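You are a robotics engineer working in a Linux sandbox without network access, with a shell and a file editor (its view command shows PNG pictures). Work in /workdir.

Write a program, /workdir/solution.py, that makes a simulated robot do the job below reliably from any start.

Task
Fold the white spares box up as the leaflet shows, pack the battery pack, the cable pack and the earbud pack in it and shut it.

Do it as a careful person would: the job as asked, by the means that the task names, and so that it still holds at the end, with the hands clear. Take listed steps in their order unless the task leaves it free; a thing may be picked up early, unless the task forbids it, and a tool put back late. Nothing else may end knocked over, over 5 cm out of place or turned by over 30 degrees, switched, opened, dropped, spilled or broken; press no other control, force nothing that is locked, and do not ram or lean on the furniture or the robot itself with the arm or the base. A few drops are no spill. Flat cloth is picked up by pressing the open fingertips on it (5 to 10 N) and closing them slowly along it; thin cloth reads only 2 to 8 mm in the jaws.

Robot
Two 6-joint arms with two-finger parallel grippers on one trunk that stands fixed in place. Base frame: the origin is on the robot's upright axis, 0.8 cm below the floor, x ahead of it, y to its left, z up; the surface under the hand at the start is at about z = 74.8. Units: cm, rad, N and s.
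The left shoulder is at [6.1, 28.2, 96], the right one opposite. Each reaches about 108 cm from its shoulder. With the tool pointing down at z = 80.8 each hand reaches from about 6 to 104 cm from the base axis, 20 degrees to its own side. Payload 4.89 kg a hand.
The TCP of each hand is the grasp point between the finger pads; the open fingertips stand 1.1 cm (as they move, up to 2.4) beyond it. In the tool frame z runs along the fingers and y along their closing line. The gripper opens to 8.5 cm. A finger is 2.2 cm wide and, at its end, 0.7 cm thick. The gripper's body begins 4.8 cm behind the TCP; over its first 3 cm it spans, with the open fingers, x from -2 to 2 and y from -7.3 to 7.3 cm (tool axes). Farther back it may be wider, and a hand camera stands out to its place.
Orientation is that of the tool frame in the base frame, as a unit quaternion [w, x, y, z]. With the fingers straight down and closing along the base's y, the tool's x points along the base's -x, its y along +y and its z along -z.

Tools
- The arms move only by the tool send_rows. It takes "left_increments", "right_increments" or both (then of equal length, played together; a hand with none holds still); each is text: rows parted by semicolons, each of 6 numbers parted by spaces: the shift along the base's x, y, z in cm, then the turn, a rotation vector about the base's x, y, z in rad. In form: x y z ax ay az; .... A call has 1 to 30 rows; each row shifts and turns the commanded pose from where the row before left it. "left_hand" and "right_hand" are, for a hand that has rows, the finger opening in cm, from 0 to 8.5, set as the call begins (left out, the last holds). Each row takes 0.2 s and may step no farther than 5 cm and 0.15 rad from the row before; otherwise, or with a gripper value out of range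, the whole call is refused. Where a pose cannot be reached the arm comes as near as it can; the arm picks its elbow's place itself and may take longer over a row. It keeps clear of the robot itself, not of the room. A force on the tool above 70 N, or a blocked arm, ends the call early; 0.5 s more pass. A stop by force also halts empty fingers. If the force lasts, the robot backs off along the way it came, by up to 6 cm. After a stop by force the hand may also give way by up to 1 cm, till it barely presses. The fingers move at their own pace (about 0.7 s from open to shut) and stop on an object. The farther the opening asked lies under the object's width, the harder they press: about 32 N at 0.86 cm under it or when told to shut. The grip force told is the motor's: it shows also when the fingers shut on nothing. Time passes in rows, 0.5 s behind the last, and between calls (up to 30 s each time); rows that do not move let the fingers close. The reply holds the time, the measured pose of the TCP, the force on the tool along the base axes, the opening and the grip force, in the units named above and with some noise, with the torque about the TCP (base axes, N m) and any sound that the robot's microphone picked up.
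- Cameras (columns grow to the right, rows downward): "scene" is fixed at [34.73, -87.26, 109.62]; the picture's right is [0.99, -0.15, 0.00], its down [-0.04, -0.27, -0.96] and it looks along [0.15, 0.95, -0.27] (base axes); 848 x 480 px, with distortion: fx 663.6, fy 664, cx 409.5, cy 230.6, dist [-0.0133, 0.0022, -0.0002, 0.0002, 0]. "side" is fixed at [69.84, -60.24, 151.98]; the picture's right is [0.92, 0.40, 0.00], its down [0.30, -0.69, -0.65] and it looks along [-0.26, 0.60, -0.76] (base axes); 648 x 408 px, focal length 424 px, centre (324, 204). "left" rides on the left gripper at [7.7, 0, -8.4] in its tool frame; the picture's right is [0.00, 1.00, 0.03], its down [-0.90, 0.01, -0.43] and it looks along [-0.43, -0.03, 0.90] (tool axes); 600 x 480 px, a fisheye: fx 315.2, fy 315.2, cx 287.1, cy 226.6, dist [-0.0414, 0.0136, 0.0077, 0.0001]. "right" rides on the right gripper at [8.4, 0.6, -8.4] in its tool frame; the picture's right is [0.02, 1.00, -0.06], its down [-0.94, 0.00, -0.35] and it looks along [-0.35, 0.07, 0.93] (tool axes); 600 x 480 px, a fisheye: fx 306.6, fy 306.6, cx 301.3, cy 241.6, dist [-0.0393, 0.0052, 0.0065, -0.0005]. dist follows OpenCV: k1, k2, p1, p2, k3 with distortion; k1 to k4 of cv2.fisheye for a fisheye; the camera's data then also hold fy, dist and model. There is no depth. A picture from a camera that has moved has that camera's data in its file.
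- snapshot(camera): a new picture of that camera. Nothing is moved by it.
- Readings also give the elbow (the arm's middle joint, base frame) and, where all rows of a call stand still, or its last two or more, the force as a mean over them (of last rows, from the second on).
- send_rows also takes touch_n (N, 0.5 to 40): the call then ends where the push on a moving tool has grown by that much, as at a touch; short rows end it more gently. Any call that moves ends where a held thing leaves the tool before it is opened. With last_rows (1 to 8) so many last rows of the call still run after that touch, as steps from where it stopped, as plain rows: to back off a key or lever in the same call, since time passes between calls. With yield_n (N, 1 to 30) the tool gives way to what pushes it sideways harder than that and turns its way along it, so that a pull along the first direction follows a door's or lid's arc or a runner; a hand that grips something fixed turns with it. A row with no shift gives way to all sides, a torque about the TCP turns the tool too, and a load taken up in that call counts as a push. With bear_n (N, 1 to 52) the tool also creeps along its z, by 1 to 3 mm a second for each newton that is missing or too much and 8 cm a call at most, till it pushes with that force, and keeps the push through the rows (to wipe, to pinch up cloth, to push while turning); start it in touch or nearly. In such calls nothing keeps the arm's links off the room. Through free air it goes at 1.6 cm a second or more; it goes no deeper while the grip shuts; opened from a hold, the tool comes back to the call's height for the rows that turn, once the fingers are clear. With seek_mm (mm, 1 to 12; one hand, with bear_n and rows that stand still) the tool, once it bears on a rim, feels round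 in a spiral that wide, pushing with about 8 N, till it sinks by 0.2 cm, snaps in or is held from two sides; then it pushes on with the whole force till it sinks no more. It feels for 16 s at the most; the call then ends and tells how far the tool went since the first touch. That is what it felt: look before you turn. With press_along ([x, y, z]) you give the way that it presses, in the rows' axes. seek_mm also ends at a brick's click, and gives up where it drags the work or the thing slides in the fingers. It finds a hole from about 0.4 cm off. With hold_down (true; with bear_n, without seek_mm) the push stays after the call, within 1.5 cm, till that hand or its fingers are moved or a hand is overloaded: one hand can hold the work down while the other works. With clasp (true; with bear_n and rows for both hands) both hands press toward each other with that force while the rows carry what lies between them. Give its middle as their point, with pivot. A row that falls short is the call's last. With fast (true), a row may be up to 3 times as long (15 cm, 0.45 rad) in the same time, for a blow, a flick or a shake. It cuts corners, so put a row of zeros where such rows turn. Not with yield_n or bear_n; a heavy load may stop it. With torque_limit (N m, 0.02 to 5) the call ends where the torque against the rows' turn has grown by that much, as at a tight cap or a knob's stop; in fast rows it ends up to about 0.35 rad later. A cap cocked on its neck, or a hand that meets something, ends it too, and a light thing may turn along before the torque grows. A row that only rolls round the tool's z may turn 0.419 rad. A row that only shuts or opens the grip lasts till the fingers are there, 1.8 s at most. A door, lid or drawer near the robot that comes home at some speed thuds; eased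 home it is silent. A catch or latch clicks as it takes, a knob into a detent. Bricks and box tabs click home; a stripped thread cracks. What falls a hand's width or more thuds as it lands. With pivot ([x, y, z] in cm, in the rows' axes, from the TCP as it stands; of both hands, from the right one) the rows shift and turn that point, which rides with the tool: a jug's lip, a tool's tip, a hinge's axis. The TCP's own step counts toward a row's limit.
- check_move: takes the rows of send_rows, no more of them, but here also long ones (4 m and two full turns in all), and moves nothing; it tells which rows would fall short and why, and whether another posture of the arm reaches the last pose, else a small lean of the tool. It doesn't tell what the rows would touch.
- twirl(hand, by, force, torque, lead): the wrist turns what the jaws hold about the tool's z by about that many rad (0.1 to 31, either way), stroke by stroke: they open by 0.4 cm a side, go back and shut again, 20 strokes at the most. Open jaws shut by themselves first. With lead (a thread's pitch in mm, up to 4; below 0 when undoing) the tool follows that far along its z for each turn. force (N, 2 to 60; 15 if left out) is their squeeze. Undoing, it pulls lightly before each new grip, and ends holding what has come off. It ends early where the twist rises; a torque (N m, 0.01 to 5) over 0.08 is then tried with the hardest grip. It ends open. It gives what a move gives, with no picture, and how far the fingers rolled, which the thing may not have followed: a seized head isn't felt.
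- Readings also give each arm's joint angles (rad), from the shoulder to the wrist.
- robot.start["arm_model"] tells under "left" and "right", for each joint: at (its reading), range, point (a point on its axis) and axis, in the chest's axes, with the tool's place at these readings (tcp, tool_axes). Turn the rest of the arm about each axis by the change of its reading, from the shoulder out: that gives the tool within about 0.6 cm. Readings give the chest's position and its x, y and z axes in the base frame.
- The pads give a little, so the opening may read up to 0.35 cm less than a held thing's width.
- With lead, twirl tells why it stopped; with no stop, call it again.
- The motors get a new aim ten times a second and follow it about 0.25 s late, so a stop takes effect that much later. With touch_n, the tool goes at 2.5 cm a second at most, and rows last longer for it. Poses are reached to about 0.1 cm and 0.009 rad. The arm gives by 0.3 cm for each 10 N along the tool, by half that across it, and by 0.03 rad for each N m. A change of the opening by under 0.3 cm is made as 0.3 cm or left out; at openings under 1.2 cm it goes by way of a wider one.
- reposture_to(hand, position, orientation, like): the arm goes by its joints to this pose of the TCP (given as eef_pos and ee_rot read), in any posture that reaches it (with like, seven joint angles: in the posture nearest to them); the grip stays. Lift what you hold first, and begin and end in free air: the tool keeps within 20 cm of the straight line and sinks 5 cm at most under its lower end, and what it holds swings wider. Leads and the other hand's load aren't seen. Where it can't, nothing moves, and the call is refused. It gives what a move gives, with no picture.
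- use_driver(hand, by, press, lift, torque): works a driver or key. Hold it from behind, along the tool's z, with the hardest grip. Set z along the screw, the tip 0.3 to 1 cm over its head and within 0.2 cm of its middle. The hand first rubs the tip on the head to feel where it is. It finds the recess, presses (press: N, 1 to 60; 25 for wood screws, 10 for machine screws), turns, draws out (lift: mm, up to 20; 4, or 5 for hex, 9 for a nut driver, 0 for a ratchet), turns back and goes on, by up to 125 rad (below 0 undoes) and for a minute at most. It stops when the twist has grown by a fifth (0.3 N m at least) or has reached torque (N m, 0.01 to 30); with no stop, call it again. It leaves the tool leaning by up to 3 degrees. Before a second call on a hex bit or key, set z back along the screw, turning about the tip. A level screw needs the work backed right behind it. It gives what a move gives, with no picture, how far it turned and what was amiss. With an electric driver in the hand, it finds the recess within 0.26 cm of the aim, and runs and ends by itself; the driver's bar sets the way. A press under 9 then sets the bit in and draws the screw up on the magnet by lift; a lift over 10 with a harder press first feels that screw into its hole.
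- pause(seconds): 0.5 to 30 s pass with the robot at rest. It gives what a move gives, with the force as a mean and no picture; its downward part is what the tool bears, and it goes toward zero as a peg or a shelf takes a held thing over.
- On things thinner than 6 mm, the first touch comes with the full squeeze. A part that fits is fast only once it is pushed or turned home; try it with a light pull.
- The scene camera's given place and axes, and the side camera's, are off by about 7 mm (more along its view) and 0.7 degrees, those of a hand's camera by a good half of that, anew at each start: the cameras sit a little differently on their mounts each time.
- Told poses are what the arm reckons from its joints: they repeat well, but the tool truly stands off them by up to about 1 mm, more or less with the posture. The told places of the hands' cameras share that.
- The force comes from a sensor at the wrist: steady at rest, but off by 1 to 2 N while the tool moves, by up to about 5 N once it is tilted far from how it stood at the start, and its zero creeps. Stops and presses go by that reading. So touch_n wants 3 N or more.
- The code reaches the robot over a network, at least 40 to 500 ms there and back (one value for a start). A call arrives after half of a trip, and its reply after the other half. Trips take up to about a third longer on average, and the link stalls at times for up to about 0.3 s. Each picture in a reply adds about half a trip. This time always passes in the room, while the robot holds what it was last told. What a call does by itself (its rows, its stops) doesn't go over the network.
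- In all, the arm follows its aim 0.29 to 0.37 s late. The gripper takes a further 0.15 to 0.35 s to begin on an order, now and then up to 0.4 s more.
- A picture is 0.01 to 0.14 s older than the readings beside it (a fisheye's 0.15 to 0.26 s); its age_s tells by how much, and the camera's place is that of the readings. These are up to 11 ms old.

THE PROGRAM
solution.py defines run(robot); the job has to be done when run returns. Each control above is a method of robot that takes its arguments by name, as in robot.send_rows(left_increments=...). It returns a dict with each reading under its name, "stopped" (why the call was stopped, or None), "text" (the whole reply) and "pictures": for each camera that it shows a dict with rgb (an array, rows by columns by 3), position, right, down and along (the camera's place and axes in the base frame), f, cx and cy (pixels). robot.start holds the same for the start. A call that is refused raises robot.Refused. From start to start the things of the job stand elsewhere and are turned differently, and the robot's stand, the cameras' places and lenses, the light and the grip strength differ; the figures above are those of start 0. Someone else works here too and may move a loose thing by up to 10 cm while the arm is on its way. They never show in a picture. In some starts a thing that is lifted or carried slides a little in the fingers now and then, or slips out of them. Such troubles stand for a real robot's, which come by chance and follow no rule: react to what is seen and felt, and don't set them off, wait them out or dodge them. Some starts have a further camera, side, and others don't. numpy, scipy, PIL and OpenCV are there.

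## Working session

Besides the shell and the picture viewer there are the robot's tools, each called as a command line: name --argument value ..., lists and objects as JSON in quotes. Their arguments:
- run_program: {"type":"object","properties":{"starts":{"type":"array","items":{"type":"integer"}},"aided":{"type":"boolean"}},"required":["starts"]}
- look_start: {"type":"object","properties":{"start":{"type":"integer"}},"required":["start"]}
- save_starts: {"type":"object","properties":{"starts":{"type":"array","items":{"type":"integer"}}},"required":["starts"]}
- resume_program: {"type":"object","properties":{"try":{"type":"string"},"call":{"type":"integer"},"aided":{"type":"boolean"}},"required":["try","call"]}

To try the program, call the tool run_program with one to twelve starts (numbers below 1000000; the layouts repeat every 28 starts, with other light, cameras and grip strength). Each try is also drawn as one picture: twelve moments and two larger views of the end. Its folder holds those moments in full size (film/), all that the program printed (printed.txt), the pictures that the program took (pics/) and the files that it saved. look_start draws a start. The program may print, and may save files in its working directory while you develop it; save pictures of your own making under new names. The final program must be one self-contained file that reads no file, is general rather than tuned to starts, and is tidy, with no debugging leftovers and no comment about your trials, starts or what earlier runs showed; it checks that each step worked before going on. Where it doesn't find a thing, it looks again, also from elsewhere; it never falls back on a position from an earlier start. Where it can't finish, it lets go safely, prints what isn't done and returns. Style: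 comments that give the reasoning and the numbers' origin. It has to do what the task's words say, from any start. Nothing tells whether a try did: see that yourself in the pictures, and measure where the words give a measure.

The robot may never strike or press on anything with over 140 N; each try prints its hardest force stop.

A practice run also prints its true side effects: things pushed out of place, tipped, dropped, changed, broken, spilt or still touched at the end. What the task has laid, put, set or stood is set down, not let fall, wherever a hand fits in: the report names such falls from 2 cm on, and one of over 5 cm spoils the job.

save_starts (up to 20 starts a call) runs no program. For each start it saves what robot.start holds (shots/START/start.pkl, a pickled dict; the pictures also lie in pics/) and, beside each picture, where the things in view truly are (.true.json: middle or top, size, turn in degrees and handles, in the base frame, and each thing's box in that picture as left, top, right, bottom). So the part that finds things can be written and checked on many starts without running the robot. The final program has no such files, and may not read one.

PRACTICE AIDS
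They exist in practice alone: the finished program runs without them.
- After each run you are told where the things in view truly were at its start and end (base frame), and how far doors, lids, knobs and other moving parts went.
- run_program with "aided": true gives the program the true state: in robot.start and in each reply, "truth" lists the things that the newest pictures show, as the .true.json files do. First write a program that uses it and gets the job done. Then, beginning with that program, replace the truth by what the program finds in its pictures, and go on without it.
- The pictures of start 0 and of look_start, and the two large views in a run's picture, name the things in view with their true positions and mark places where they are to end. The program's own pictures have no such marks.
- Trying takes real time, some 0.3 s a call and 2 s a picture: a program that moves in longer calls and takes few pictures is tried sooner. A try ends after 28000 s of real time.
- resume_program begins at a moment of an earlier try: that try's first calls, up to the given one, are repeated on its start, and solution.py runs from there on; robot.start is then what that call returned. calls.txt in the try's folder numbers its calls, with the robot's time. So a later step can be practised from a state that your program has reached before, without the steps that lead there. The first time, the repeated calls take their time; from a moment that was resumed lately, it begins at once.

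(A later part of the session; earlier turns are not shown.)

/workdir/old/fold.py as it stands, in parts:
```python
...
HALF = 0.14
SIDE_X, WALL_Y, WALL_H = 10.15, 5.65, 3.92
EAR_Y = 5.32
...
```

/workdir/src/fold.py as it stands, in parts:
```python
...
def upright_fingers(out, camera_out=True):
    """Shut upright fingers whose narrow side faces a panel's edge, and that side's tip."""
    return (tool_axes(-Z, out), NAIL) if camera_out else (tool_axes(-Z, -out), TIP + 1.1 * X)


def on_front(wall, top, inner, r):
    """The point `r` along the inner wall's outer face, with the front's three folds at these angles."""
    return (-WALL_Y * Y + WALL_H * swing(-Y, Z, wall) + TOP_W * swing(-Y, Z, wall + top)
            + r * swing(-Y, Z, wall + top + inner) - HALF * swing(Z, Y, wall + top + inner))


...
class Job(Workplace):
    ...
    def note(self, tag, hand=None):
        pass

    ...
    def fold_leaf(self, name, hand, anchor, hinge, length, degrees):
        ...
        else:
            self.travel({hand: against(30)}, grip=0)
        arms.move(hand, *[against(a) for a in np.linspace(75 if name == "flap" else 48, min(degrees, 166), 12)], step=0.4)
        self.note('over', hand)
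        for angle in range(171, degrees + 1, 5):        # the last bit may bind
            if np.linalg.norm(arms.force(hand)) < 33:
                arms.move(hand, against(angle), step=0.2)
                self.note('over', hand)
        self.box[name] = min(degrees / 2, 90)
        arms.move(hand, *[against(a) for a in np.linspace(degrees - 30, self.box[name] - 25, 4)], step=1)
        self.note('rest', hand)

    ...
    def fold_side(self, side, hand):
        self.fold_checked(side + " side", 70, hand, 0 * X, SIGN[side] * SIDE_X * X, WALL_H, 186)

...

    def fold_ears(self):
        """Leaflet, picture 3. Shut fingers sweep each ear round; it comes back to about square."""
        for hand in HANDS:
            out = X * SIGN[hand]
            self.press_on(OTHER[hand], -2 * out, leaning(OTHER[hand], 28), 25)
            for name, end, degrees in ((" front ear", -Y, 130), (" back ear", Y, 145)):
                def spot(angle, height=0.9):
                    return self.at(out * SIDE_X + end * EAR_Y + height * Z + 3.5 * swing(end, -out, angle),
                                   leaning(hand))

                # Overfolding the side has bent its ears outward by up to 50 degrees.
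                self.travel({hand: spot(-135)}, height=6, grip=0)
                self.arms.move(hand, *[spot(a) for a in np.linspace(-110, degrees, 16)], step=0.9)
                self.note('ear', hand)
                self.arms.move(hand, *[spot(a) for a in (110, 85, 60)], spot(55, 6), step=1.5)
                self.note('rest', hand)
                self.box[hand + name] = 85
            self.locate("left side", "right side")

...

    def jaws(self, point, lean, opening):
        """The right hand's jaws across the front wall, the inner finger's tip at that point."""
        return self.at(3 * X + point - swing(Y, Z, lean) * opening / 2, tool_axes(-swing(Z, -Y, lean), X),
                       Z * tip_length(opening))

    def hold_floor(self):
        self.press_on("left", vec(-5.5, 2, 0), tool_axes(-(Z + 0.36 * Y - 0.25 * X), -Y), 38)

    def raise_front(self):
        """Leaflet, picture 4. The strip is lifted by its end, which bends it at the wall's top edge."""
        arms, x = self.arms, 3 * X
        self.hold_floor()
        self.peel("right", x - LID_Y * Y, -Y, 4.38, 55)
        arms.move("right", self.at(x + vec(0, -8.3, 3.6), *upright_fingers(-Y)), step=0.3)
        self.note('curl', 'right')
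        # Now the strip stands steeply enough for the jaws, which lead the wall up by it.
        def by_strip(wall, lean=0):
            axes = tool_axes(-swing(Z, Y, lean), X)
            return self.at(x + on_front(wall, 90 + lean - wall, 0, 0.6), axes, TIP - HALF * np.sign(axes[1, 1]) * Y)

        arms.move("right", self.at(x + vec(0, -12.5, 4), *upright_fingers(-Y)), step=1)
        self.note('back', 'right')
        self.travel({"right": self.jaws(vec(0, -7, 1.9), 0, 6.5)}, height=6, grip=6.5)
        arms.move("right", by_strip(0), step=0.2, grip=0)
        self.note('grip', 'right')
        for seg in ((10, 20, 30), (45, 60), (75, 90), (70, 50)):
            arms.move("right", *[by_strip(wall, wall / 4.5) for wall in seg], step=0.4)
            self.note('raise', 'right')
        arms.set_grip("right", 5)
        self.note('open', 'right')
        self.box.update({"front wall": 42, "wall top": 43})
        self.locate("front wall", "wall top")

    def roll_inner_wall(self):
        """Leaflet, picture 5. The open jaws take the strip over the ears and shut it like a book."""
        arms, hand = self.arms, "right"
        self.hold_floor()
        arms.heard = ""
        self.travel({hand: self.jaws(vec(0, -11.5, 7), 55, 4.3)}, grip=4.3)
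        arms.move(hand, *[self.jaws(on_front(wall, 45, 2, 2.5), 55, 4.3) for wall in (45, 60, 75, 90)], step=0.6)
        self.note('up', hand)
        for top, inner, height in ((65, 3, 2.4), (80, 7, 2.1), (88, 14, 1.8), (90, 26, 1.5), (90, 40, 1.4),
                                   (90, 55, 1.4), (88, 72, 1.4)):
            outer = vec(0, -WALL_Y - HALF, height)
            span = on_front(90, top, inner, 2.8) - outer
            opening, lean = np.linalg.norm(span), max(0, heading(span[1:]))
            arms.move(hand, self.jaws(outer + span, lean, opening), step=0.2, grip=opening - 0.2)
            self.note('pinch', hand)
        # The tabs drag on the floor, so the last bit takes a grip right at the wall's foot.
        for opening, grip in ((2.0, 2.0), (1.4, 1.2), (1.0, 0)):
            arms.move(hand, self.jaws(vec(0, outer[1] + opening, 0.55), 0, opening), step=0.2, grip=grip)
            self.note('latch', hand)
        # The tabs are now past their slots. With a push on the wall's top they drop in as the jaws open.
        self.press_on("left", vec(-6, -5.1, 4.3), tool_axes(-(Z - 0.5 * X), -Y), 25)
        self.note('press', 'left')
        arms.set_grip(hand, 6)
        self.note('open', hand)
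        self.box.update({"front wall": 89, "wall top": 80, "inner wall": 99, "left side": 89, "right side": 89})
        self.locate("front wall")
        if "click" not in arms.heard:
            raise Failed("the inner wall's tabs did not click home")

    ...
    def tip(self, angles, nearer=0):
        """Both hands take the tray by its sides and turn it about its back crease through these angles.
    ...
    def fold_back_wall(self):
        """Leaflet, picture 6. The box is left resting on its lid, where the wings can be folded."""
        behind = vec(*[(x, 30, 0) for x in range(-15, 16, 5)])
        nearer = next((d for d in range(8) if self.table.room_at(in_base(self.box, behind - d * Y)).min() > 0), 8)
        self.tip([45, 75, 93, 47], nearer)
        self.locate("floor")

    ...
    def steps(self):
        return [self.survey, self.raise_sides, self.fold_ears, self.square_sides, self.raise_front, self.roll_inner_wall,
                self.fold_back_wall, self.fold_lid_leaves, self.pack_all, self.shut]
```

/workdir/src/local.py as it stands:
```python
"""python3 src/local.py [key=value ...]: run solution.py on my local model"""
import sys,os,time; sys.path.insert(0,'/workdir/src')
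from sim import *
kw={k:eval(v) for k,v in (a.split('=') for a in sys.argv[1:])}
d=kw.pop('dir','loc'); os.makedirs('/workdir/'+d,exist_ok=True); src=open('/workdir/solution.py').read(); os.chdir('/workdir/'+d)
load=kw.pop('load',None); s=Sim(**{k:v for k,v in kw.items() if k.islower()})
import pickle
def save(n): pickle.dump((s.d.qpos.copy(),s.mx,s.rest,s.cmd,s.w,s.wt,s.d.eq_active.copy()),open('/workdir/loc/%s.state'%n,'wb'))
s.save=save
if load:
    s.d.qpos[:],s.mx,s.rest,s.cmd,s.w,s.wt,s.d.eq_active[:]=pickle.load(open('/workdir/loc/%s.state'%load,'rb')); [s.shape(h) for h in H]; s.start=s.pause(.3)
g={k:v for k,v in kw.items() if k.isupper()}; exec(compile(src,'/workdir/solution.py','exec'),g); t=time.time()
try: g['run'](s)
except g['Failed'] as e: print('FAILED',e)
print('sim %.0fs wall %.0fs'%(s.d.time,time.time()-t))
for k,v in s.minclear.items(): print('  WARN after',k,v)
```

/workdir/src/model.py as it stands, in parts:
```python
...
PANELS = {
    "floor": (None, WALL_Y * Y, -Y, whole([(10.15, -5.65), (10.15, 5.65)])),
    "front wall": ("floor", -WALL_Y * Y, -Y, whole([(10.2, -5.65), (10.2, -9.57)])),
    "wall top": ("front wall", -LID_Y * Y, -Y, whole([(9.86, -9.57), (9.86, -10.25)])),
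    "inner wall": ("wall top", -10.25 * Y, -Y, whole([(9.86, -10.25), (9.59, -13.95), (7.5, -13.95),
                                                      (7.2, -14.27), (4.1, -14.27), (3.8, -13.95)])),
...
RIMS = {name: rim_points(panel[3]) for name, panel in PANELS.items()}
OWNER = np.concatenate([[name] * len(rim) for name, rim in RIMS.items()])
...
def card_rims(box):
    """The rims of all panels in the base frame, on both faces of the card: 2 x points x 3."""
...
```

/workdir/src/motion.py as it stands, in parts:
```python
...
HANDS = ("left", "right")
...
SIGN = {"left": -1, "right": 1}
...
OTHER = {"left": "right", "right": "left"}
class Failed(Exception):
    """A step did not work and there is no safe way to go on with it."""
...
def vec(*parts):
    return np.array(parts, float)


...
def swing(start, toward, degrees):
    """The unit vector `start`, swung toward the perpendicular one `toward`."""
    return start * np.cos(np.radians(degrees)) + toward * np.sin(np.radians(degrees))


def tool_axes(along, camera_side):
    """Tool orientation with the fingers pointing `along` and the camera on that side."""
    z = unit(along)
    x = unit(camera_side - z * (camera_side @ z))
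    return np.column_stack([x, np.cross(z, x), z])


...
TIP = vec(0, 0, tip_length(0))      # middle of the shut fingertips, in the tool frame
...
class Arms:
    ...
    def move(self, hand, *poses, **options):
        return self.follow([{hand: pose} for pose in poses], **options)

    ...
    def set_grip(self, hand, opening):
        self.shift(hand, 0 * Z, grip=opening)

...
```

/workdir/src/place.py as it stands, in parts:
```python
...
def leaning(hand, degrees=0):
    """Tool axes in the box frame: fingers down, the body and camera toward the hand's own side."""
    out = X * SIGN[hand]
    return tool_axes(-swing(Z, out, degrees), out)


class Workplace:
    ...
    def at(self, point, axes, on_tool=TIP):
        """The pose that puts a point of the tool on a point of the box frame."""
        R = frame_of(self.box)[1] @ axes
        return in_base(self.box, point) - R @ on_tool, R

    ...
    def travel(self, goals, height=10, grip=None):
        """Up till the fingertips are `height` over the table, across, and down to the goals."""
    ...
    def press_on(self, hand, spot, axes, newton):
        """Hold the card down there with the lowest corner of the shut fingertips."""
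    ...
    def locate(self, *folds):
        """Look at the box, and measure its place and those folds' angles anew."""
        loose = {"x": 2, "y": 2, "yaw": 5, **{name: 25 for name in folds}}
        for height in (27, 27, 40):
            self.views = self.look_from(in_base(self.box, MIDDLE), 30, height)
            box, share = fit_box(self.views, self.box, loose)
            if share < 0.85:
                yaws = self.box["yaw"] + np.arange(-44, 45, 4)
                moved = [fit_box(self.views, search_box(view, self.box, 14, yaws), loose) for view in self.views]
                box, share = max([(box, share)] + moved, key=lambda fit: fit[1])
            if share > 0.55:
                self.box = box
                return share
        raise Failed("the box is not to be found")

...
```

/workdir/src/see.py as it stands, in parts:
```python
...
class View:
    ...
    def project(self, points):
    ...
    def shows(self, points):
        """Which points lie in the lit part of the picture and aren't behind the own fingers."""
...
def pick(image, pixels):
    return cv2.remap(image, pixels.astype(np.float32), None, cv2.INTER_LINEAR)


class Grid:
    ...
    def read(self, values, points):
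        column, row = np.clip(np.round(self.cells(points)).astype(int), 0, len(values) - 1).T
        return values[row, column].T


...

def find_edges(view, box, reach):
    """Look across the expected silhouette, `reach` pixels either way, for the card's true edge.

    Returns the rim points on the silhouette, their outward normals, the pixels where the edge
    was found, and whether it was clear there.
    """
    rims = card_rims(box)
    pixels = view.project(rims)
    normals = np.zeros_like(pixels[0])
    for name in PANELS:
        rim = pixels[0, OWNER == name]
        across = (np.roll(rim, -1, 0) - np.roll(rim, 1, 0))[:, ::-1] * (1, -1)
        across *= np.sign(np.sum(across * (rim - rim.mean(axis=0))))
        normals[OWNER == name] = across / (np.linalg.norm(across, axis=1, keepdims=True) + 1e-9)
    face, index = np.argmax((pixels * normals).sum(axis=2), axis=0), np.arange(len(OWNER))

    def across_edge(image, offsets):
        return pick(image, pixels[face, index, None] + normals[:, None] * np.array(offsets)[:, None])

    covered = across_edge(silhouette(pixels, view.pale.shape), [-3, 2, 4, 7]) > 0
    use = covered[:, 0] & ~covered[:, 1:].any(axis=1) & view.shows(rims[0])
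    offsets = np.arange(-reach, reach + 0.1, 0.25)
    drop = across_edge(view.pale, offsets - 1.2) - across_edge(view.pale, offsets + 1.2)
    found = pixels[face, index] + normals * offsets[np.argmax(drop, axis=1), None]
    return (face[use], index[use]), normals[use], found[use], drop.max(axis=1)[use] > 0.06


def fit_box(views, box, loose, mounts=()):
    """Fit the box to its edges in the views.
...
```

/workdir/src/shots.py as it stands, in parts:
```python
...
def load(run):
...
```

View /workdir/v/a.png

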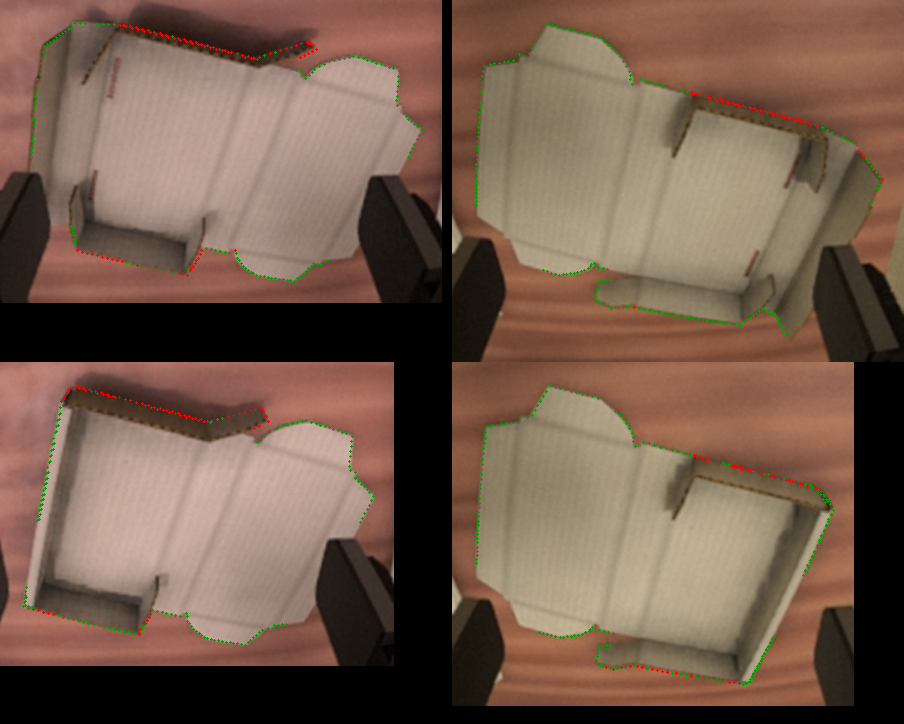

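```bash
cd /workdir && cat >> src/see.py <<'E'


def edge_contrast(views, box, names):
    """How clearly the pictures show edges where these panels' free edges would be, from 0 to 1."""
    rims, found = card_rims(box), [[0]]
    for name in names:
        _, crease, out, _ = PANELS[name]
        rim = rims[:, OWNER == name]
        free = (RIMS[name] - crease) @ out > 0.4
        for view in views:
            pixels = view.project(rim)
            across = 1.2 * outward_normals(pixels[0])
            change = np.linalg.norm(pick(view.logs, pixels + across) - pick(view.logs, pixels - across), axis=2)
            found.append(np.tanh(change / 0.3).mean(axis=0)[free & view.shows(rim[0])])
    return np.concatenate(found).mean()


def measure_fold(views, box, name, angles):
    """The angle at which a panel's edges are best seen. Cut edges are brown, so they show on card too."""
    return max(angles, key=lambda angle: edge_contrast(views, {**box, name: angle}, [name]))
E
python3 - <<'E'
s=open('/workdir/src/see.py').read()
s=s.replace('''    normals = np.zeros_like(pixels[0])
    for name in PANELS:
        rim = pixels[0, OWNER == name]
        across = (np.roll(rim, -1, 0) - np.roll(rim, 1, 0))[:, ::-1] * (1, -1)
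        across *= np.sign(np.sum(across * (rim - rim.mean(axis=0))))
        normals[OWNER == name] = across / (np.linalg.norm(across, axis=1, keepdims=True) + 1e-9)
''','''    normals = np.vstack([outward_normals(pixels[0, OWNER == name]) for name in PANELS])
''').replace('''def find_edges(''','''def outward_normals(rim):
    across = (np.roll(rim, -1, 0) - np.roll(rim, 1, 0))[:, ::-1] * (1, -1)
    across *= np.sign(np.sum(across * (rim - rim.mean(axis=0))))
    return across / (np.linalg.norm(across, axis=1, keepdims=True) + 1e-9)


def find_edges(''')
open('/workdir/src/see.py','w').write(s)
exec(open('/workdir/src/shots.py').read())
import time
for run in ('029_start0','029_start3'):
  V=load(run)
  for a,b in zip(V[8:],V[9:]):
    if b.n!=a.n+1 or b.n>207: continue
    t0=time.time(); box,s=fit_box([a,b],b.true,dict(x=1,y=1,yaw=2)); o=''
    for n in PANELS:
        if abs(box[n])>5 and n not in('wall top',): o+=' %s %.0f/%.0f'%(''.join(w[0] for w in n.split()),measure_fold([a,b],box,n,range(-70 if 'ear' in n else 0,125,2)),box[n])
    print(b.n,'%.2f %.1fs'%(s,time.time()-t0),o)
E
```

```text
47 0.91 0.2s  ls 94/92 lfe 0/-42 lbe -44/-42
58 0.88 0.2s  ls 90/90 lfe -42/-42 lbe 0/-42
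69 0.80 0.3s  ls 92/90 lfe -40/-42 lbe -42/-42
94 0.69 0.4s  ls 92/90 lfe -42/-42 lbe -42/-42 rs 90/92 rfe -42/-42 rbe -42/-42
112 0.75 0.4s  ls 92/92 lfe 52/52 lbe -32/-33 rs 92/92 rfe -44/-42 rbe -40/-42
130 0.70 0.4s  ls 94/92 lfe 54/52 lbe -32/-33 rs 88/86 rfe 78/77 rbe 86/84
159 0.70 0.5s  fw 32/36 ls 80/79 lfe 68/70 lbe -34/-32 rs 84/82 rfe 76/77 rbe 86/84
193 0.74 0.6s  fw 100/89 iw 114/91 ls 92/90 lfe 92/90 lbe -32/-33 rs 88/90 rfe 92/90 rbe 86/84
207 0.69 0.7s  fw 100/89 iw 114/91 bw 92/37 ls 92/91 lfe 92/90 lbe -46/-46 rs 88/89 rfe 94/90 rbe 84/84
47 0.92 0.2s  ls 94/94 lfe -42/-43 lbe -42/-43
58 0.86 0.2s  ls 90/90 lfe -42/-43 lbe -42/-43
83 0.83 0.4s  ls 90/90 lfe -42/-43 lbe -42/-43 rs 96/94 rfe -42/-44 rbe -46/-44
101 0.85 0.4s  ls 94/93 lfe 52/52 lbe -34/-34 rs 96/94 rfe -46/-44 rbe -42/-44
119 0.84 0.4s  ls 94/93 lfe 52/52 lbe -34/-34 rs 94/93 rfe 54/52 rbe -34/-34
148 0.79 0.5s  fw 106/35 ls 80/79 lfe 100/70 lbe -36/-34 rs 78/80 rfe 70/71 rbe -34/-34
178 0.80 0.6s  fw 50/48 iw 6/7 ls 90/90 lfe 88/87 lbe -34/-34 rs 92/90 rfe 86/87 rbe -36/-35
```

```bash
cd /workdir && python3 - <<'E'
s=open('src/fold.py').read()
a=s.index("    def fold_ears"); b=s.index("    def jaws")
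s=s[:a]+'''    def sweep_ear(self, hand, name):
        """Shut fingers sweep the ear round; it comes back to about square.

        They push low down, far out and at first slowly: else the side gives way instead, and the
        ear's lower corner digs into the wall beneath it.
        """
        out, end = X * SIGN[hand], PANELS[name][2]

        def spot(angle, height=0.55):
            return self.at(out * SIDE_X + end * EAR_Y + height * Z + 4.2 * swing(end, -out, angle), leaning(hand))

        # Overfolding the side has bent its ears outward by about 45 degrees. A front ear must
        # stay short of square, to lie close to the front wall.
        self.travel({hand: spot(-110)}, height=6, grip=0)
        for angles, step in (((-90, -70), 0.7), (range(-55, 21, 15), 0.22),
                             (np.linspace(35, 152 if "back" in name else 138, 8), 0.45)):
            self.arms.move(hand, *[spot(a) for a in angles], step=step)
            self.note('ear', hand)
        self.arms.move(hand, *[spot(a) for a in (110, 85, 60)], spot(50, 6), step=1.5)

    def fold_ears(self):
        """Leaflet, picture 3."""
        for hand in HANDS:
            ears = [hand + " front ear", hand + " back ear"]
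            for _ in range(3):
                self.press_on(OTHER[hand], -2 * SIGN[hand] * X, leaning(OTHER[hand], 28), 30)
                for name in ears:
                    self.sweep_ear(hand, name)
                    self.box[name] = 82
                self.locate(hand + " side", *ears)
                ears = [name for name in ears if self.box[name] < 65]
                if not ears:
                    break
            else:
                raise Failed("the %s does not stay folded in" % ears[0])

'''+s[b:]
a=s.index("        # Now the strip stands steeply"); b=s.index("    def roll_inner_wall")
s=s[:a]+'''        arms.move("right", self.at(x + vec(0, -12.5, 4), *upright_fingers(-Y)), step=1)
        self.box["wall top"] = 42
        self.locate("wall top")

        # Now the strip stands steeply enough for the jaws, which lead the wall up by it.
        def by_strip(wall):
            axes = tool_axes(-swing(Z, Y, wall / 3.5), X)
            return self.at(x + on_front(wall, 80 + wall / 3.5 - wall, 10, 0.6), axes,
                           TIP - HALF * np.sign(axes[1, 1]) * Y)

        self.hold_floor()
        self.travel({"right": self.jaws(vec(0, -7, 1.9), 0, 6.5)}, grip=6.5)
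        arms.move("right", by_strip(2), step=0.2, grip=0)
        self.note('grip', 'right')
        for seg in ((10, 20, 30, 45, 60, 75, 91), (70, 48)):
            arms.move("right", *[by_strip(wall) for wall in seg], step=0.4)
            self.note('raise', 'right')
        arms.set_grip("right", 5)
        self.box["front wall"] = 42
        self.locate("front wall", "wall top")

'''+s[b:]
s=s.replace('''        self.travel({hand: self.jaws(vec(0, -11.5, 7), 55, 4.3)}, grip=4.3)
        arms.move(hand, *[self.jaws(on_front(wall, 45, 2, 2.5), 55, 4.3) for wall in (45, 60, 75, 90)], step=0.6)
''','''        self.travel({hand: self.jaws(vec(0, -11, 5.1), 55, 4.3)}, grip=4.3)
        arms.move(hand, self.jaws(vec(0, -7, 5.4), 55, 4.3), self.jaws(on_front(90, 45, 2, 2.4), 55, 4.3), step=0.4)
''')
s=s.replace("self.square_sides, ","").replace("SIGN[side] * SIDE_X * X, WALL_H, 186)","SIGN[side] * SIDE_X * X, WALL_H, 176)")
s=s.replace('''        self.tip([45, 75, 93, 47], nearer)
''','''        self.tip([45, 75, 94, 48], nearer)
        self.box["floor"] = 42
''')
open('src/fold.py','w').write(s)
s=open('src/place.py').read()
s=s.replace('''        loose = {"x": 2, "y": 2, "yaw": 5, **{name: 25 for name in folds}}
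''','''        # Panels that stand upright hardly show in the silhouette; they are measured one by one.
        upright = [name for name in folds if name.startswith(HANDS)]
        loose = {"x": 2, "y": 2, "yaw": 5, **{name: 25 for name in folds if name not in upright}}
''').replace("if share < 0.85:\n                yaws","if share < 0.65:\n                yaws").replace('''                self.box = box
                return share''','''                for name in upright:
                    box[name] = measure_fold(self.views, box, name, range(-60 if "ear" in name else 0, 121, 2))
                self.box = box
                return share''').replace("if share > 0.55:","if share > 0.5:")
open('src/place.py','w').write(s)
s=open('src/fold.py').read()
s=s.replace('''        self.box[name] = min(degrees / 2, 90)
''','''        self.box[name] = min(degrees / 2, 90)
        self.box.update({ear: -43 for ear in PANELS if PANELS[ear][0] == name})
''')
open('src/fold.py','w').write(s)
E
./mk; python3 src/local.py "box=(50,3,-80)" | awk '!s[$5$6$7]++'; ./ll loc/log.txt 2 4 "hold|edge|bite|pinch|latch" | cut -c1-110
```

```text
sim 532s wall 103s
  WARN after ('129 latch', 'hands') (1.38, ('left link12', 'right plug'))
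  WARN after ('135 press', 'hands') (1.42, ('left link12', 'right plug'))
55 ear l(-14.1,-6.8,0.6) F(0,0,0)  
56 ear l(-8.8,-9.3,0.6) F(-2,0,0) ls=93 lfe=40 
57 ear l(-7.3,-2.2,0.6) F(1,0,0) ls=86 lfe=157 
60 ear l(-14.1,6.8,0.6) F(0,0,0) ls=88 lfe=87 
61 ear l(-8.7,9.3,0.6) F(-1,0,0) ls=92 lbe=40 
62 ear l(-8.2,1.6,0.6) F(1,0,0) ls=86 lbe=170 
66 look ls=88 lbe=98 
72 ear r(14.1,-6.8,0.6) F(0,0,0)  
73 ear r(8.8,-9.3,0.6) F(2,0,0) rs=93 rfe=40 
74 ear r(7.3,-2.2,0.6) F(-1,-1,0) rs=86 rfe=157 
77 ear r(14.1,6.8,0.6) F(0,0,0) rs=88 rfe=87 
78 ear r(8.8,9.3,0.6) F(1,0,0) rs=92 rbe=40 
79 ear r(8.2,1.6,0.6) F(-1,0,0) rs=86 rbe=170 
83 look rs=88 rbe=99 
== 2 fold_ears done, call 83, 177 s
96 peeled r(3.1,-12.9,3.6) F(2,-11,5) fw=6 wt=31 iw=23 box=0.0,0.2,0.0/-89/0 
97 curl r(3.0,-9.5,3.6) F(-1,-5,2) wt=88 iw=15 
101 look fw=0 wt=42 iw=6 box=0.0,0.0,0.0/-89/0 
107 grip r(3.0,-9.7,1.4) F(-1,-3,1) w0.26 fw=4 wt=74 iw=13 
108 raise r(3.0,-5.3,5.1) F(1,-10,17) w0.24 fw=85 wt=31 iw=1 rfe=89 lfe=89 box=0.0,0.1,0.0/-89/0 
109 raise r(3.0,-8.1,4.1) F(1,0,0) w0.26 fw=46 wt=50 iw=8 rfe=87 lfe=87 
113 look fw=40 wt=42 iw=6 box=0.0,0.0,0.0/-89/0 
== 3 raise_front done, call 113, 236 s
119 up r(3.0,-4.9,4.4) F(0,-5,1) w4.31 fw=82 wt=51 iw=8 rfe=89 lfe=89 
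135 press l(-5.4,-5.1,4.4) F(0,0,24) box=0.0,0.0,0.0/-89/0 
136 open r(3.0,-5.3,1.1) F(0,0,0) w6.00 ls=88 
139 look  
== 4 roll_inner_wall done, call 139, 272 s
```

run_program --starts '[1,5,10]' --aided true

```text
start 1: the program ran to its end; ended at 260 s after 136 calls; force stops 0; side effects: none; picture: runs/031_start1/film.png
truly, at the start (base frame, cm): white spares box middle [51.2, -7.8, 73.4], turned -109.0 degrees; battery pack middle [52.5, 19.5, 74.1], turned 6.0 degrees; white spares box inside top [51.4, -7.9, 73.6], turned -109.0 degrees; cable pack middle [68.6, 30.0, 74.0], turned 137.0 degrees; earbud pack middle [63.6, -33.2, 74.1], turned -179.0 degrees; white spares box left front ear middle [47.8, 6.1, 73.4], turned to 0.0 degrees (shut 90.0, open 0.0); white spares box right lid wing middle [61.8, -23.1, 73.4], turned to 0.0 degrees (shut 90.0, open 0.0); white spares box left side middle [55.1, 3.7, 73.4], turned to 0.0 degrees (shut 90.0, open 0.0); white spares box right back ear middle [54.5, -21.7, 73.4], turned to 0.0 degrees (shut 90.0, open 0.0); white spares box lid middle [65.2, -12.6, 73.4], turned to -0.0 degrees (shut 90.0, open 0.0); white spares box back wall middle [58.4, -10.3, 73.4], turned to -0.0 degrees (shut 90.0, open 0.0); white spares box right side middle [47.3, -19.3, 73.4], turned to 0.0 degrees (shut 90.0, open 0.0); white spares box lid flap middle [71.5, -14.7, 73.4], turned to 0.0 degrees (shut 90.0, open 0.0); white spares box left back ear middle [62.3, 1.2, 73.4], turned to 0.0 degrees (shut 90.0, open 0.0); white spares box front wall middle [44.0, -5.3, 73.4], turned to -0.0 degrees (shut 90.0, open 0.0); white spares box wall top middle [41.8, -4.6, 73.4], turned to -0.0 degrees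 (shut 90.0, open 0.0)
truly, at the end (base frame, cm): white spares box middle [51.6, -7.8, 73.4], turned -109.0 degrees; battery pack middle [52.5, 19.5, 74.1], turned 6.0 degrees; white spares box inside top [51.7, -7.8, 73.6], turned -109.0 degrees; cable pack middle [68.6, 30.0, 74.0], turned 137.0 degrees; earbud pack middle [63.6, -33.2, 74.1], turned -179.0 degrees; white spares box right back ear middle [54.7, -21.7, 73.5], turned to 0.0 degrees (shut 90.0, open 0.0); white spares box left side middle [55.5, 3.7, 73.4], turned to 0.0 degrees (shut 90.0, open 0.0); white spares box right lid wing middle [62.1, -23.2, 73.4], turned to 0.0 degrees (shut 90.0, open 0.0); white spares box left front ear middle [48.2, 6.2, 73.4], turned to 0.0 degrees (shut 90.0, open 0.0); white spares box left back ear middle [62.6, 1.2, 73.4], turned to 0.0 degrees (shut 90.0, open 0.0); white spares box right side middle [47.6, -19.2, 73.5], turned to 0.4 degrees (shut 90.0, open 0.0); white spares box back wall middle [58.8, -10.3, 73.4], turned to 0.0 degrees (shut 90.0, open 0.0); white spares box lid middle [65.5, -12.6, 73.4], turned to -0.0 degrees (shut 90.0, open 0.0); white spares box front wall middle [44.3, -5.3, 73.4], turned to 0.0 degrees (shut 90.0, open 0.0); white spares box left lid wing middle [69.3, -2.2, 73.4], turned to 0.0 degrees (shut 90.0, open 0.0); white spares box wall top middle [42.2, -4.5, 73.4], turned to -0.0 degrees (shut 90.0, open 0.0)
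truly, parts that move: white spares box left front ear turns from 90 (shut) to 0 (open) degrees: 0 at the start, 0 to 0 on the way, 0 at the end; white spares box right lid wing turns from 90 (shut) to 0 (open) degrees: 0 at the start, 0 to 0 on the way, 0 at the end; white spares box left side turns from 90 (shut) to 0 (open) degrees: 0 at the start, 0 to 0 on the way, 0 at the end; white spares box right back ear turns from 90 (shut) to 0 (open) degrees: 0 at the start, 0 to 0 on the way, 0 at the end; white spares box lid turns from 90 (shut) to 0 (open) degrees: -0 at the start, -0 to -0 on the way, -0 at the end; white spares box back wall turns from 90 (shut) to 0 (open) degrees: -0 at the start, -0 to -0 on the way, 0 at the end; white spares box right side turns from 90 (shut) to 0 (open) degrees: 0 at the start, 0 to 1.3 on the way, 0.4 at the end; white spares box lid flap turns from 90 (shut) to 0 (open) degrees: 0 at the start, 0 to 0 on the way, 0 at the end
right side: a panel would not lift
right side: a panel would not lift
right side: a panel would not lift
FAILED the right side does not stay up

start 5: the program ran to its end; ended at 421 s after 198 calls; force stops 0; side effects: none; picture: runs/031_start5/film.png
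truly, at the start (base frame, cm): white spares box middle [38.8, 21.9, 74.4], turned -78.0 degrees; battery pack middle [41.5, 45.0, 75.0], turned -172.0 degrees; white spares box inside top [39.0, 21.9, 74.5], turned -78.0 degrees; cable pack middle [43.8, -31.4, 75.1], turned -137.0 degrees; earbud pack middle [50.0, 40.6, 75.1], turned -168.0 degrees; white spares box right back ear middle [48.6, 11.6, 74.4], turned to 0.0 degrees (shut 90.0, open 0.0); white spares box right side middle [41.3, 10.0, 74.4], turned to 0.0 degrees (shut 90.0, open 0.0); white spares box right lid wing middle [55.7, 14.0, 74.4], turned to 0.0 degrees (shut 90.0, open 0.0); white spares box right front ear middle [33.7, 8.5, 74.4], turned to 0.0 degrees (shut 90.0, open 0.0); white spares box left back ear middle [43.8, 35.2, 74.4], turned to 0.0 degrees (shut 90.0, open 0.0); leaflet middle [73.8, -2.5, 87.5], turned -100.0 degrees; white spares box left side middle [36.4, 33.7, 74.4], turned to 0.0 degrees (shut 90.0, open 0.0); white spares box back wall middle [46.3, 23.4, 74.4], turned to -0.0 degrees (shut 90.0, open 0.0); white spares box left lid wing middle [51.2, 35.8, 74.4], turned to 0.0 degrees (shut 90.0, open 0.0); white spares box lid middle [53.2, 24.8, 74.4], turned to -0.0 degrees (shut 90.0, open 0.0); white spares box front wall middle [31.3, 20.3, 74.4], turned to -0.0 degrees (shut 90.0, open 0.0)
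truly, at the end (base frame, cm): white spares box middle [42.3, 11.2, 74.4], turned -96.0 degrees; battery pack middle [41.5, 45.0, 75.0], turned -172.0 degrees; white spares box inside top [42.4, 11.2, 74.5], turned -96.0 degrees; cable pack middle [43.8, -31.4, 75.1], turned -137.0 degrees; earbud pack middle [53.1, 45.9, 75.1], turned -168.0 degrees; white spares box left side middle [43.3, 21.4, 76.3], turned to 88.5 degrees (shut 90.0, open 0.0); white spares box left back ear middle [48.5, 18.6, 76.4], turned to 87.4 degrees (shut 90.0, open 0.0); white spares box left front ear middle [37.5, 19.5, 76.4], turned to 84.7 degrees (shut 90.0, open 0.0); white spares box inner wall middle [35.0, 12.0, 79.4], turned to 1.5 degrees (shut 90.0, open 0.0); white spares box right side middle [41.2, 1.0, 76.3], turned to 87.8 degrees (shut 90.0, open 0.0); white spares box right back ear middle [46.9, 2.7, 76.4], turned to 87.6 degrees (shut 90.0, open 0.0); white spares box wall top middle [34.0, 12.1, 77.4], turned to 70.1 degrees (shut 90.0, open 0.0); white spares box left lid wing middle [58.3, 20.8, 74.4], turned to 0.0 degrees (shut 90.0, open 0.0); white spares box right front ear middle [35.9, 4.0, 76.4], turned to 83.9 degrees (shut 90.0, open 0.0); white spares box front wall middle [35.2, 11.9, 75.7], turned to 44.4 degrees (shut 90.0, open 0.0); white spares box back wall middle [49.9, 10.5, 74.4], turned to 0.0 degrees (shut 90.0, open 0.0)
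truly, parts that move: white spares box right back ear turns from 90 (shut) to 0 (open) degrees: 0 at the start, -78.9 to 169.4 on the way, 87.6 at the end; white spares box right side turns from 90 (shut) to 0 (open) degrees: 0 at the start, 0 to 160.8 on the way, 87.8 at the end; white spares box right lid wing turns from 90 (shut) to 0 (open) degrees: 0 at the start, 0 to 0 on the way, 0 at the end; white spares box right front ear turns from 90 (shut) to 0 (open) degrees: 0 at the start, -78.9 to 156.6 on the way, 83.9 at the end; white spares box left back ear turns from 90 (shut) to 0 (open) degrees: 0 at the start, -78.9 to 168.4 on the way, 87.4 at the end; white spares box left side turns from 90 (shut) to 0 (open) degrees: 0 at the start, 0 to 161.2 on the way, 88.5 at the end; white spares box back wall turns from 90 (shut) to 0 (open) degrees: -0 at the start, -0 to -0 on the way, 0 at the end; white spares box left lid wing turns from 90 (shut) to 0 (open) degrees: 0 at the start, 0 to 0 on the way, 0 at the end
FAILED the inner wall's tabs did not click home

start 10: the program ran to its end; ended at 605 s after 266 calls; force stops 0; side effects: none; picture: runs/031_start10/film.png
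truly, at the start (base frame, cm): white spares box middle [77.4, -3.5, 74.0], turned 87.0 degrees; battery pack middle [67.4, 22.6, 74.6], turned -123.0 degrees; white spares box inside top [77.2, -3.5, 74.1], turned 87.0 degrees; cable pack middle [87.7, 22.8, 74.6], turned 126.0 degrees; earbud pack middle [72.1, -27.2, 74.6], turned 114.0 degrees; white spares box left back ear middle [69.3, -15.2, 74.0], turned to 0.0 degrees (shut 90.0, open 0.0); white spares box left side middle [76.9, -15.6, 74.0], turned to 0.0 degrees (shut 90.0, open 0.0); white spares box left lid wing middle [62.0, -13.9, 74.0], turned to 0.0 degrees (shut 90.0, open 0.0); white spares box right back ear middle [70.4, 8.9, 74.0], turned to 0.0 degrees (shut 90.0, open 0.0); white spares box left front ear middle [84.6, -15.9, 74.0], turned to 0.0 degrees (shut 90.0, open 0.0); white spares box right side middle [78.0, 8.6, 74.0], turned to 0.0 degrees (shut 90.0, open 0.0); white spares box right lid wing middle [63.0, 8.3, 74.0], turned to 0.0 degrees (shut 90.0, open 0.0); white spares box right front ear middle [85.7, 8.2, 74.0], turned to 0.0 degrees (shut 90.0, open 0.0); white spares box back wall middle [69.8, -3.2, 74.0], turned to -0.0 degrees (shut 90.0, open 0.0); white spares box lid middle [62.7, -2.8, 74.0], turned to -0.0 degrees (shut 90.0, open 0.0); white spares box lid flap middle [56.0, -2.5, 74.0], turned to 0.0 degrees (shut 90.0, open 0.0)
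truly, at the end (base frame, cm): white spares box middle [69.2, 0.0, 74.0], turned -91.0 degrees; battery pack middle [67.4, 22.6, 74.6], turned -123.0 degrees; white spares box inside top [69.4, 0.0, 74.1], turned -91.0 degrees; cable pack middle [87.7, 22.8, 74.6], turned 126.0 degrees; earbud pack middle [72.1, -27.2, 74.6], turned 114.0 degrees; white spares box left lid wing middle [83.2, 10.9, 78.6], turned to 0.9 degrees (shut 90.0, open 0.0); white spares box left side middle [69.4, 10.2, 75.9], turned to 90.6 degrees (shut 90.0, open 0.0); white spares box right lid wing middle [82.8, -11.3, 78.6], turned to 0.1 degrees (shut 90.0, open 0.0); white spares box left back ear middle [74.9, 7.8, 75.9], turned to 84.8 degrees (shut 90.0, open 0.0); white spares box lid flap middle [88.6, -0.3, 81.7], turned to -0.0 degrees (shut 90.0, open 0.0); white spares box right side middle [69.1, -10.2, 75.9], turned to 88.7 degrees (shut 90.0, open 0.0); white spares box left front ear middle [64.0, 7.8, 75.9], turned to 89.5 degrees (shut 90.0, open 0.0); white spares box wall top middle [63.9, 0.1, 77.9], turned to 87.9 degrees (shut 90.0, open 0.0); white spares box right back ear middle [74.5, -8.0, 76.0], turned to 88.1 degrees (shut 90.0, open 0.0); white spares box lid middle [82.8, -0.2, 78.4], turned to -0.1 degrees (shut 90.0, open 0.0); white spares box right front ear middle [63.8, -7.6, 76.0], turned to 89.5 degrees (shut 90.0, open 0.0)
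truly, parts that move: white spares box left back ear turns from 90 (shut) to 0 (open) degrees: 0 at the start, -77.8 to 167.8 on the way, 84.8 at the end; white spares box left side turns from 90 (shut) to 0 (open) degrees: 0 at the start, 0 to 160.5 on the way, 90.6 at the end; white spares box left lid wing turns from 90 (shut) to 0 (open) degrees: 0 at the start, 0 to 0.9 on the way, 0.9 at the end; white spares box right back ear turns from 90 (shut) to 0 (open) degrees: 0 at the start, -78.3 to 170.4 on the way, 88.1 at the end; white spares box left front ear turns from 90 (shut) to 0 (open) degrees: 0 at the start, -77.9 to 154 on the way, 89.5 at the end; white spares box right side turns from 90 (shut) to 0 (open) degrees: 0 at the start, 0 to 160.6 on the way, 88.7 at the end; white spares box right lid wing turns from 90 (shut) to 0 (open) degrees: 0 at the start, 0 to 0.2 on the way, 0.1 at the end; white spares box right front ear turns from 90 (shut) to 0 (open) degrees: 0 at the start, -78.3 to 156.6 on the way, 89.5 at the end
left wing: the card is not under the holding hand
left wing: the card is not under the holding hand
left wing: the card is not under the holding hand
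FAILED the box is not to be found
```

```bash
cd /workdir; for d in runs/031*; do echo $d; grep -E "look|==|FAIL|goal|aside" $d/log.txt | sed 's/ done, call//' | cut -c1-100; done
```

```text
runs/031_start1
== 0 survey 17, 29 s
17 goal [63, -2, -90]  
22 look 0.99  err 0.1,0.2,0.0/0.3  
60 look 0.99 rs~2 err 0.0,0.1,0.0/0.2  
98 look 0.99 rs~0 err 0.0,0.2,0.0/0.1  
136 look 0.99 rs~0 err 0.1,0.1,0.0/0.0  
136 FAILED the right side does not stay up  
runs/031_start10
== 0 survey 17, 32 s
17 goal [72, 0, -90]  
22 look 1.00  err 0.0,0.1,0.0/0.6  
45 look 0.91 ls~90 err 0.0,0.1,0.0/0.6  
56 look 0.91 ls~88 err 0.0,0.0,0.0/0.1  
67 look 0.87 ls~90 err 0.1,0.0,0.0/0.3  
90 look 0.82 rs~88 err 0.1,0.0,0.0/0.5  
== 1 raise_sides 90, 208 s
110 look 0.91 ls~84 lfe~78 lbe~88 err 0.1,0.0,0.0/0.5 lbe=88 
130 look 0.91 rs~86 rfe~100 rbe~90 err 0.1,0.0,0.0/0.5 rbe=89 
== 2 fold_ears 130, 327 s
151 look 0.95 wt~42 err 0.1,0.0,0.0/0.3 fw=0 wt=39 iw=1 
166 look 0.95 fw~39 wt~46 err 0.0,0.0,0.0/0.4 fw=41 wt=39 iw=2 
== 3 raise_front 166, 421 s
196 look 0.89 fw~87 err 0.1,0.1,0.0/0.1  
== 4 roll_inner_wall 196, 487 s
218 look 0.52 f~14 err 0.8,-0.9,1.4/-0.3  
== 5 fold_back_wall 218, 530 s
234 look 0.51 llw~16 err 0.8,-0.9,1.4/-0.4  
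250 look 0.50 llw~18 err 0.7,-0.7,1.4/-0.1  
266 FAILED the box is not to be found  
runs/031_start5
== 0 survey 17, 30 s
17 goal [40, 12, -95]  
30 aside earbud pack  
35 look 0.98  err 0.1,0.1,0.0/-0.2  
58 look 0.92 rs~88 err 0.0,0.1,0.0/-0.2  
69 look 0.92 rs~90 err 0.0,0.1,0.0/0.4 rs=88 
92 look 0.88 ls~90 err 0.0,0.1,0.0/0.4  
== 1 raise_sides 92, 179 s
112 look 0.89 ls~86 lfe~82 lbe~90 err 0.0,0.1,0.0/0.4 lbe=88 
132 look 0.96 rs~84 rfe~78 rbe~88 err 0.0,0.1,0.0/0.4 rbe=88 
== 2 fold_ears 132, 288 s
153 look 0.93 wt~43 err 0.0,0.1,0.0/0.1 fw=1 wt=41 iw=1 
168 look 0.96 fw~42 wt~45 err 0.0,0.1,0.0/-0.5 fw=42 wt=41 iw=2 
== 3 raise_front 168, 368 s
198 look 0.96 fw~38 err 0.0,0.1,0.0/0.2 rs=88 rfe=84 ls=88 fw=44 lfe=85 wt=70 iw=2 
198 FAILED the inner wall's tabs did not click home  
```

```bash
cd /workdir; sed -n 4,16p runs/031_start1/log.txt | cut -c1-130; ./ll runs/031_start5/log.txt 4 99 | cut -c1-130; ./ll runs/031_start10/log.txt 4 5 | cut -c1-130
```

```text
22 look 0.99  err 0.1,0.2,0.0/0.3  
26 hold l(-1.1,-0.9,0.7) F(-2,-10,42)  
31 edge r(15.7,1.0,-0.1) F(0,-1,1) O(-1,-10,42) box=-0.1,-0.1,0.0/-109/0 
33 bite 0.50 r(15.1,0.8,0.0) F(0,0,0) O(-1,-9,42)  
34 bite 0.70 r(15.1,0.8,0.0) F(4,-1,0) O(-1,-9,42)  
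35 peeled r(14.2,0.8,1.8) F(0,-1,0) O(-1,-9,42)  
40 edge r(15.9,0.9,-0.1) F(0,0,0) O(-2,-8,42)  
42 bite 0.50 r(15.3,0.8,0.0) F(0,0,0) O(-1,-7,42)  
43 bite 0.70 r(15.1,0.8,0.0) F(0,0,0) O(-1,-7,41)  
44 peeled r(14.4,0.8,1.7) F(0,-1,0) O(-1,-7,41)  
49 edge r(15.9,1.0,-0.1) F(0,0,0) O(-1,-6,41) box=-0.1,0.0,0.0/-109/0 
51 bite 0.50 r(15.3,0.9,0.0) F(0,0,0) O(-1,-6,41)  
52 bite 0.70 r(15.1,0.9,0.1) F(0,0,0) O(-1,-6,41)  
174 up r(3.0,-4.6,6.7) F(-3,-3,1) w4.35 rfe=88 ls=83 fw=81 lfe=88 wt=45 right hand out of reach, approached as far as the arm can:
175 pinch r(3.0,-4.0,6.3) F(-1,-3,2) w4.35 fw=83 box=0.0,0.0,0.0/-92/0 
176 pinch r(3.0,-3.8,5.7) F(1,-3,3) w4.11 fw=85 wt=48 
177 pinch r(3.0,-3.8,5.2) F(1,-3,6) w3.93 rfe=90 wt=55 
178 pinch r(2.9,-3.9,5.0) F(1,-3,14) w3.72 rfe=88 fw=82 wt=62 iw=0 
179 pinch r(2.9,-4.1,4.9) F(0,-3,16) w3.08 fw=76 wt=74 
180 pinch r(2.8,-4.4,4.5) F(0,-4,15) w2.72 rfe=85 fw=69 lfe=86 wt=85 iw=2 
181 pinch r(2.8,-4.6,4.2) F(0,-4,14) w2.12 rs=84 fw=60 lfe=84 wt=94 iw=5 
182 latch r(2.8,-4.6,3.8) F(1,-6,24) w2.24 rs=91 rfe=88 ls=91 fw=57 lfe=88 wt=106 
183 latch r(2.8,-4.7,3.9) F(1,0,23) w2.16  
184 latch r(2.8,-4.8,3.8) F(1,2,23) w2.04 fw=54 
191 press l(-5.3,-5.1,4.1) F(4,-2,7) rfe=90 fw=23 lfe=90 wt=120 box=0.4,1.2,0.0/-96/0  STOP stopped in row 5 (right hand): the hel
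192 open r(2.9,-4.9,4.5) F(1,0,0) w6.09 rfe=95 lfe=95 box=0.3,1.3,0.0/-95/0 
198 look 0.96 fw~38 err 0.0,0.1,0.0/0.2 rs=88 rfe=84 ls=88 fw=44 lfe=85 wt=70 iw=2 
198 FAILED the inner wall's tabs did not click home  
172 up r(3.0,-4.5,4.4) F(2,-4,-1) w4.40 lfe=91 rs=83 rfe=90 fw=87 wt=49 box=0.0,0.1,0.0/-88/0 
173 pinch r(3.0,-4.0,4.0) F(1,-7,0) w4.19 lfe=102 rfe=105 fw=92 wt=59 iw=4 box=0.0,0.2,0.0/-88/0 
174 pinch r(3.0,-3.8,3.6) F(2,-9,6) w3.91 lfe=104 rfe=107 wt=64 iw=14 box=0.0,0.2,0.0/-87/0 
175 pinch r(3.0,-3.7,3.4) F(2,-7,13) w3.97 rfe=105 iw=25 
177 pinch r(3.0,-4.0,2.4) F(-1,0,5) w3.32 ls=86 lfe=93 rs=86 rfe=93 fw=89 wt=73 iw=44 box=0.0,0.3,0.0/-87/0  STOP stopped in row 2
178 pinch r(3.0,-4.1,2.1) F(-1,-1,6) w2.88 ls=88 rs=88 wt=82 iw=47 
179 pinch r(3.0,-4.4,1.8) F(-2,-1,4) w2.23 lfe=89 rfe=89 wt=94 iw=52 
180 pinch r(3.0,-4.7,1.7) F(-1,1,6) w1.83 ls=90 rs=90 wt=97 iw=60 
181 latch r(3.0,-4.5,1.0) F(1,2,8) w2.17  
182 latch r(3.0,-4.6,1.0) F(0,8,6) w1.92 wt=88 iw=73 
183 latch r(3.0,-4.8,1.0) F(1,8,7) w1.64 wt=80 iw=87 box=0.0,0.3,0.0/-88/0 
189 press l(-5.4,-5.1,4.2) F(-2,-3,26) wt=73 iw=108 box=-0.1,0.4,0.0/-87/0 
190 open r(3.0,-5.0,1.6) F(0,0,0) w6.04 wt=88 iw=91 box=-0.1,0.3,0.0/-87/0 heard: click, click
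196 look 0.89 fw~87 err 0.1,0.1,0.0/0.1  
== 4 roll_inner_wall done, call 196, 487 s
199 grip r(10.2,0.5,2.1) F(0,0,0) w0.28 box=0.0,-0.1,0.0/-87/0 
200 tip r(10.1,-0.8,5.4) F(-2,1,-2) w0.31 bw=41 box=0.0,-2.5,4.2/-87/44 
201 tip r(10.2,1.6,6.0) F(-5,2,-2) w0.31 bw=70 box=0.0,-0.2,5.7/-88/73 
202 tip r(10.2,1.6,5.9) F(-4,2,-2) w0.31 rs=92 box=0.0,-0.1,5.7/-89/73 right hand out of reach, approached as far as the arm can: 
203 tip r(10.2,-2.2,6.3) F(-5,6,-4) w0.31 rs=89 bw=31 box=0.0,-3.3,4.3/-88/28 
204 open r(10.3,-2.1,6.3) F(0,0,0) w3.01 lbe=85 box=0.0,-3.8,0.0/-91/0 
218 look 0.52 f~14 err 0.8,-0.9,1.4/-0.3  
== 5 fold_back_wall done, call 218, 530 s
266 FAILED the box is not to be found  
```

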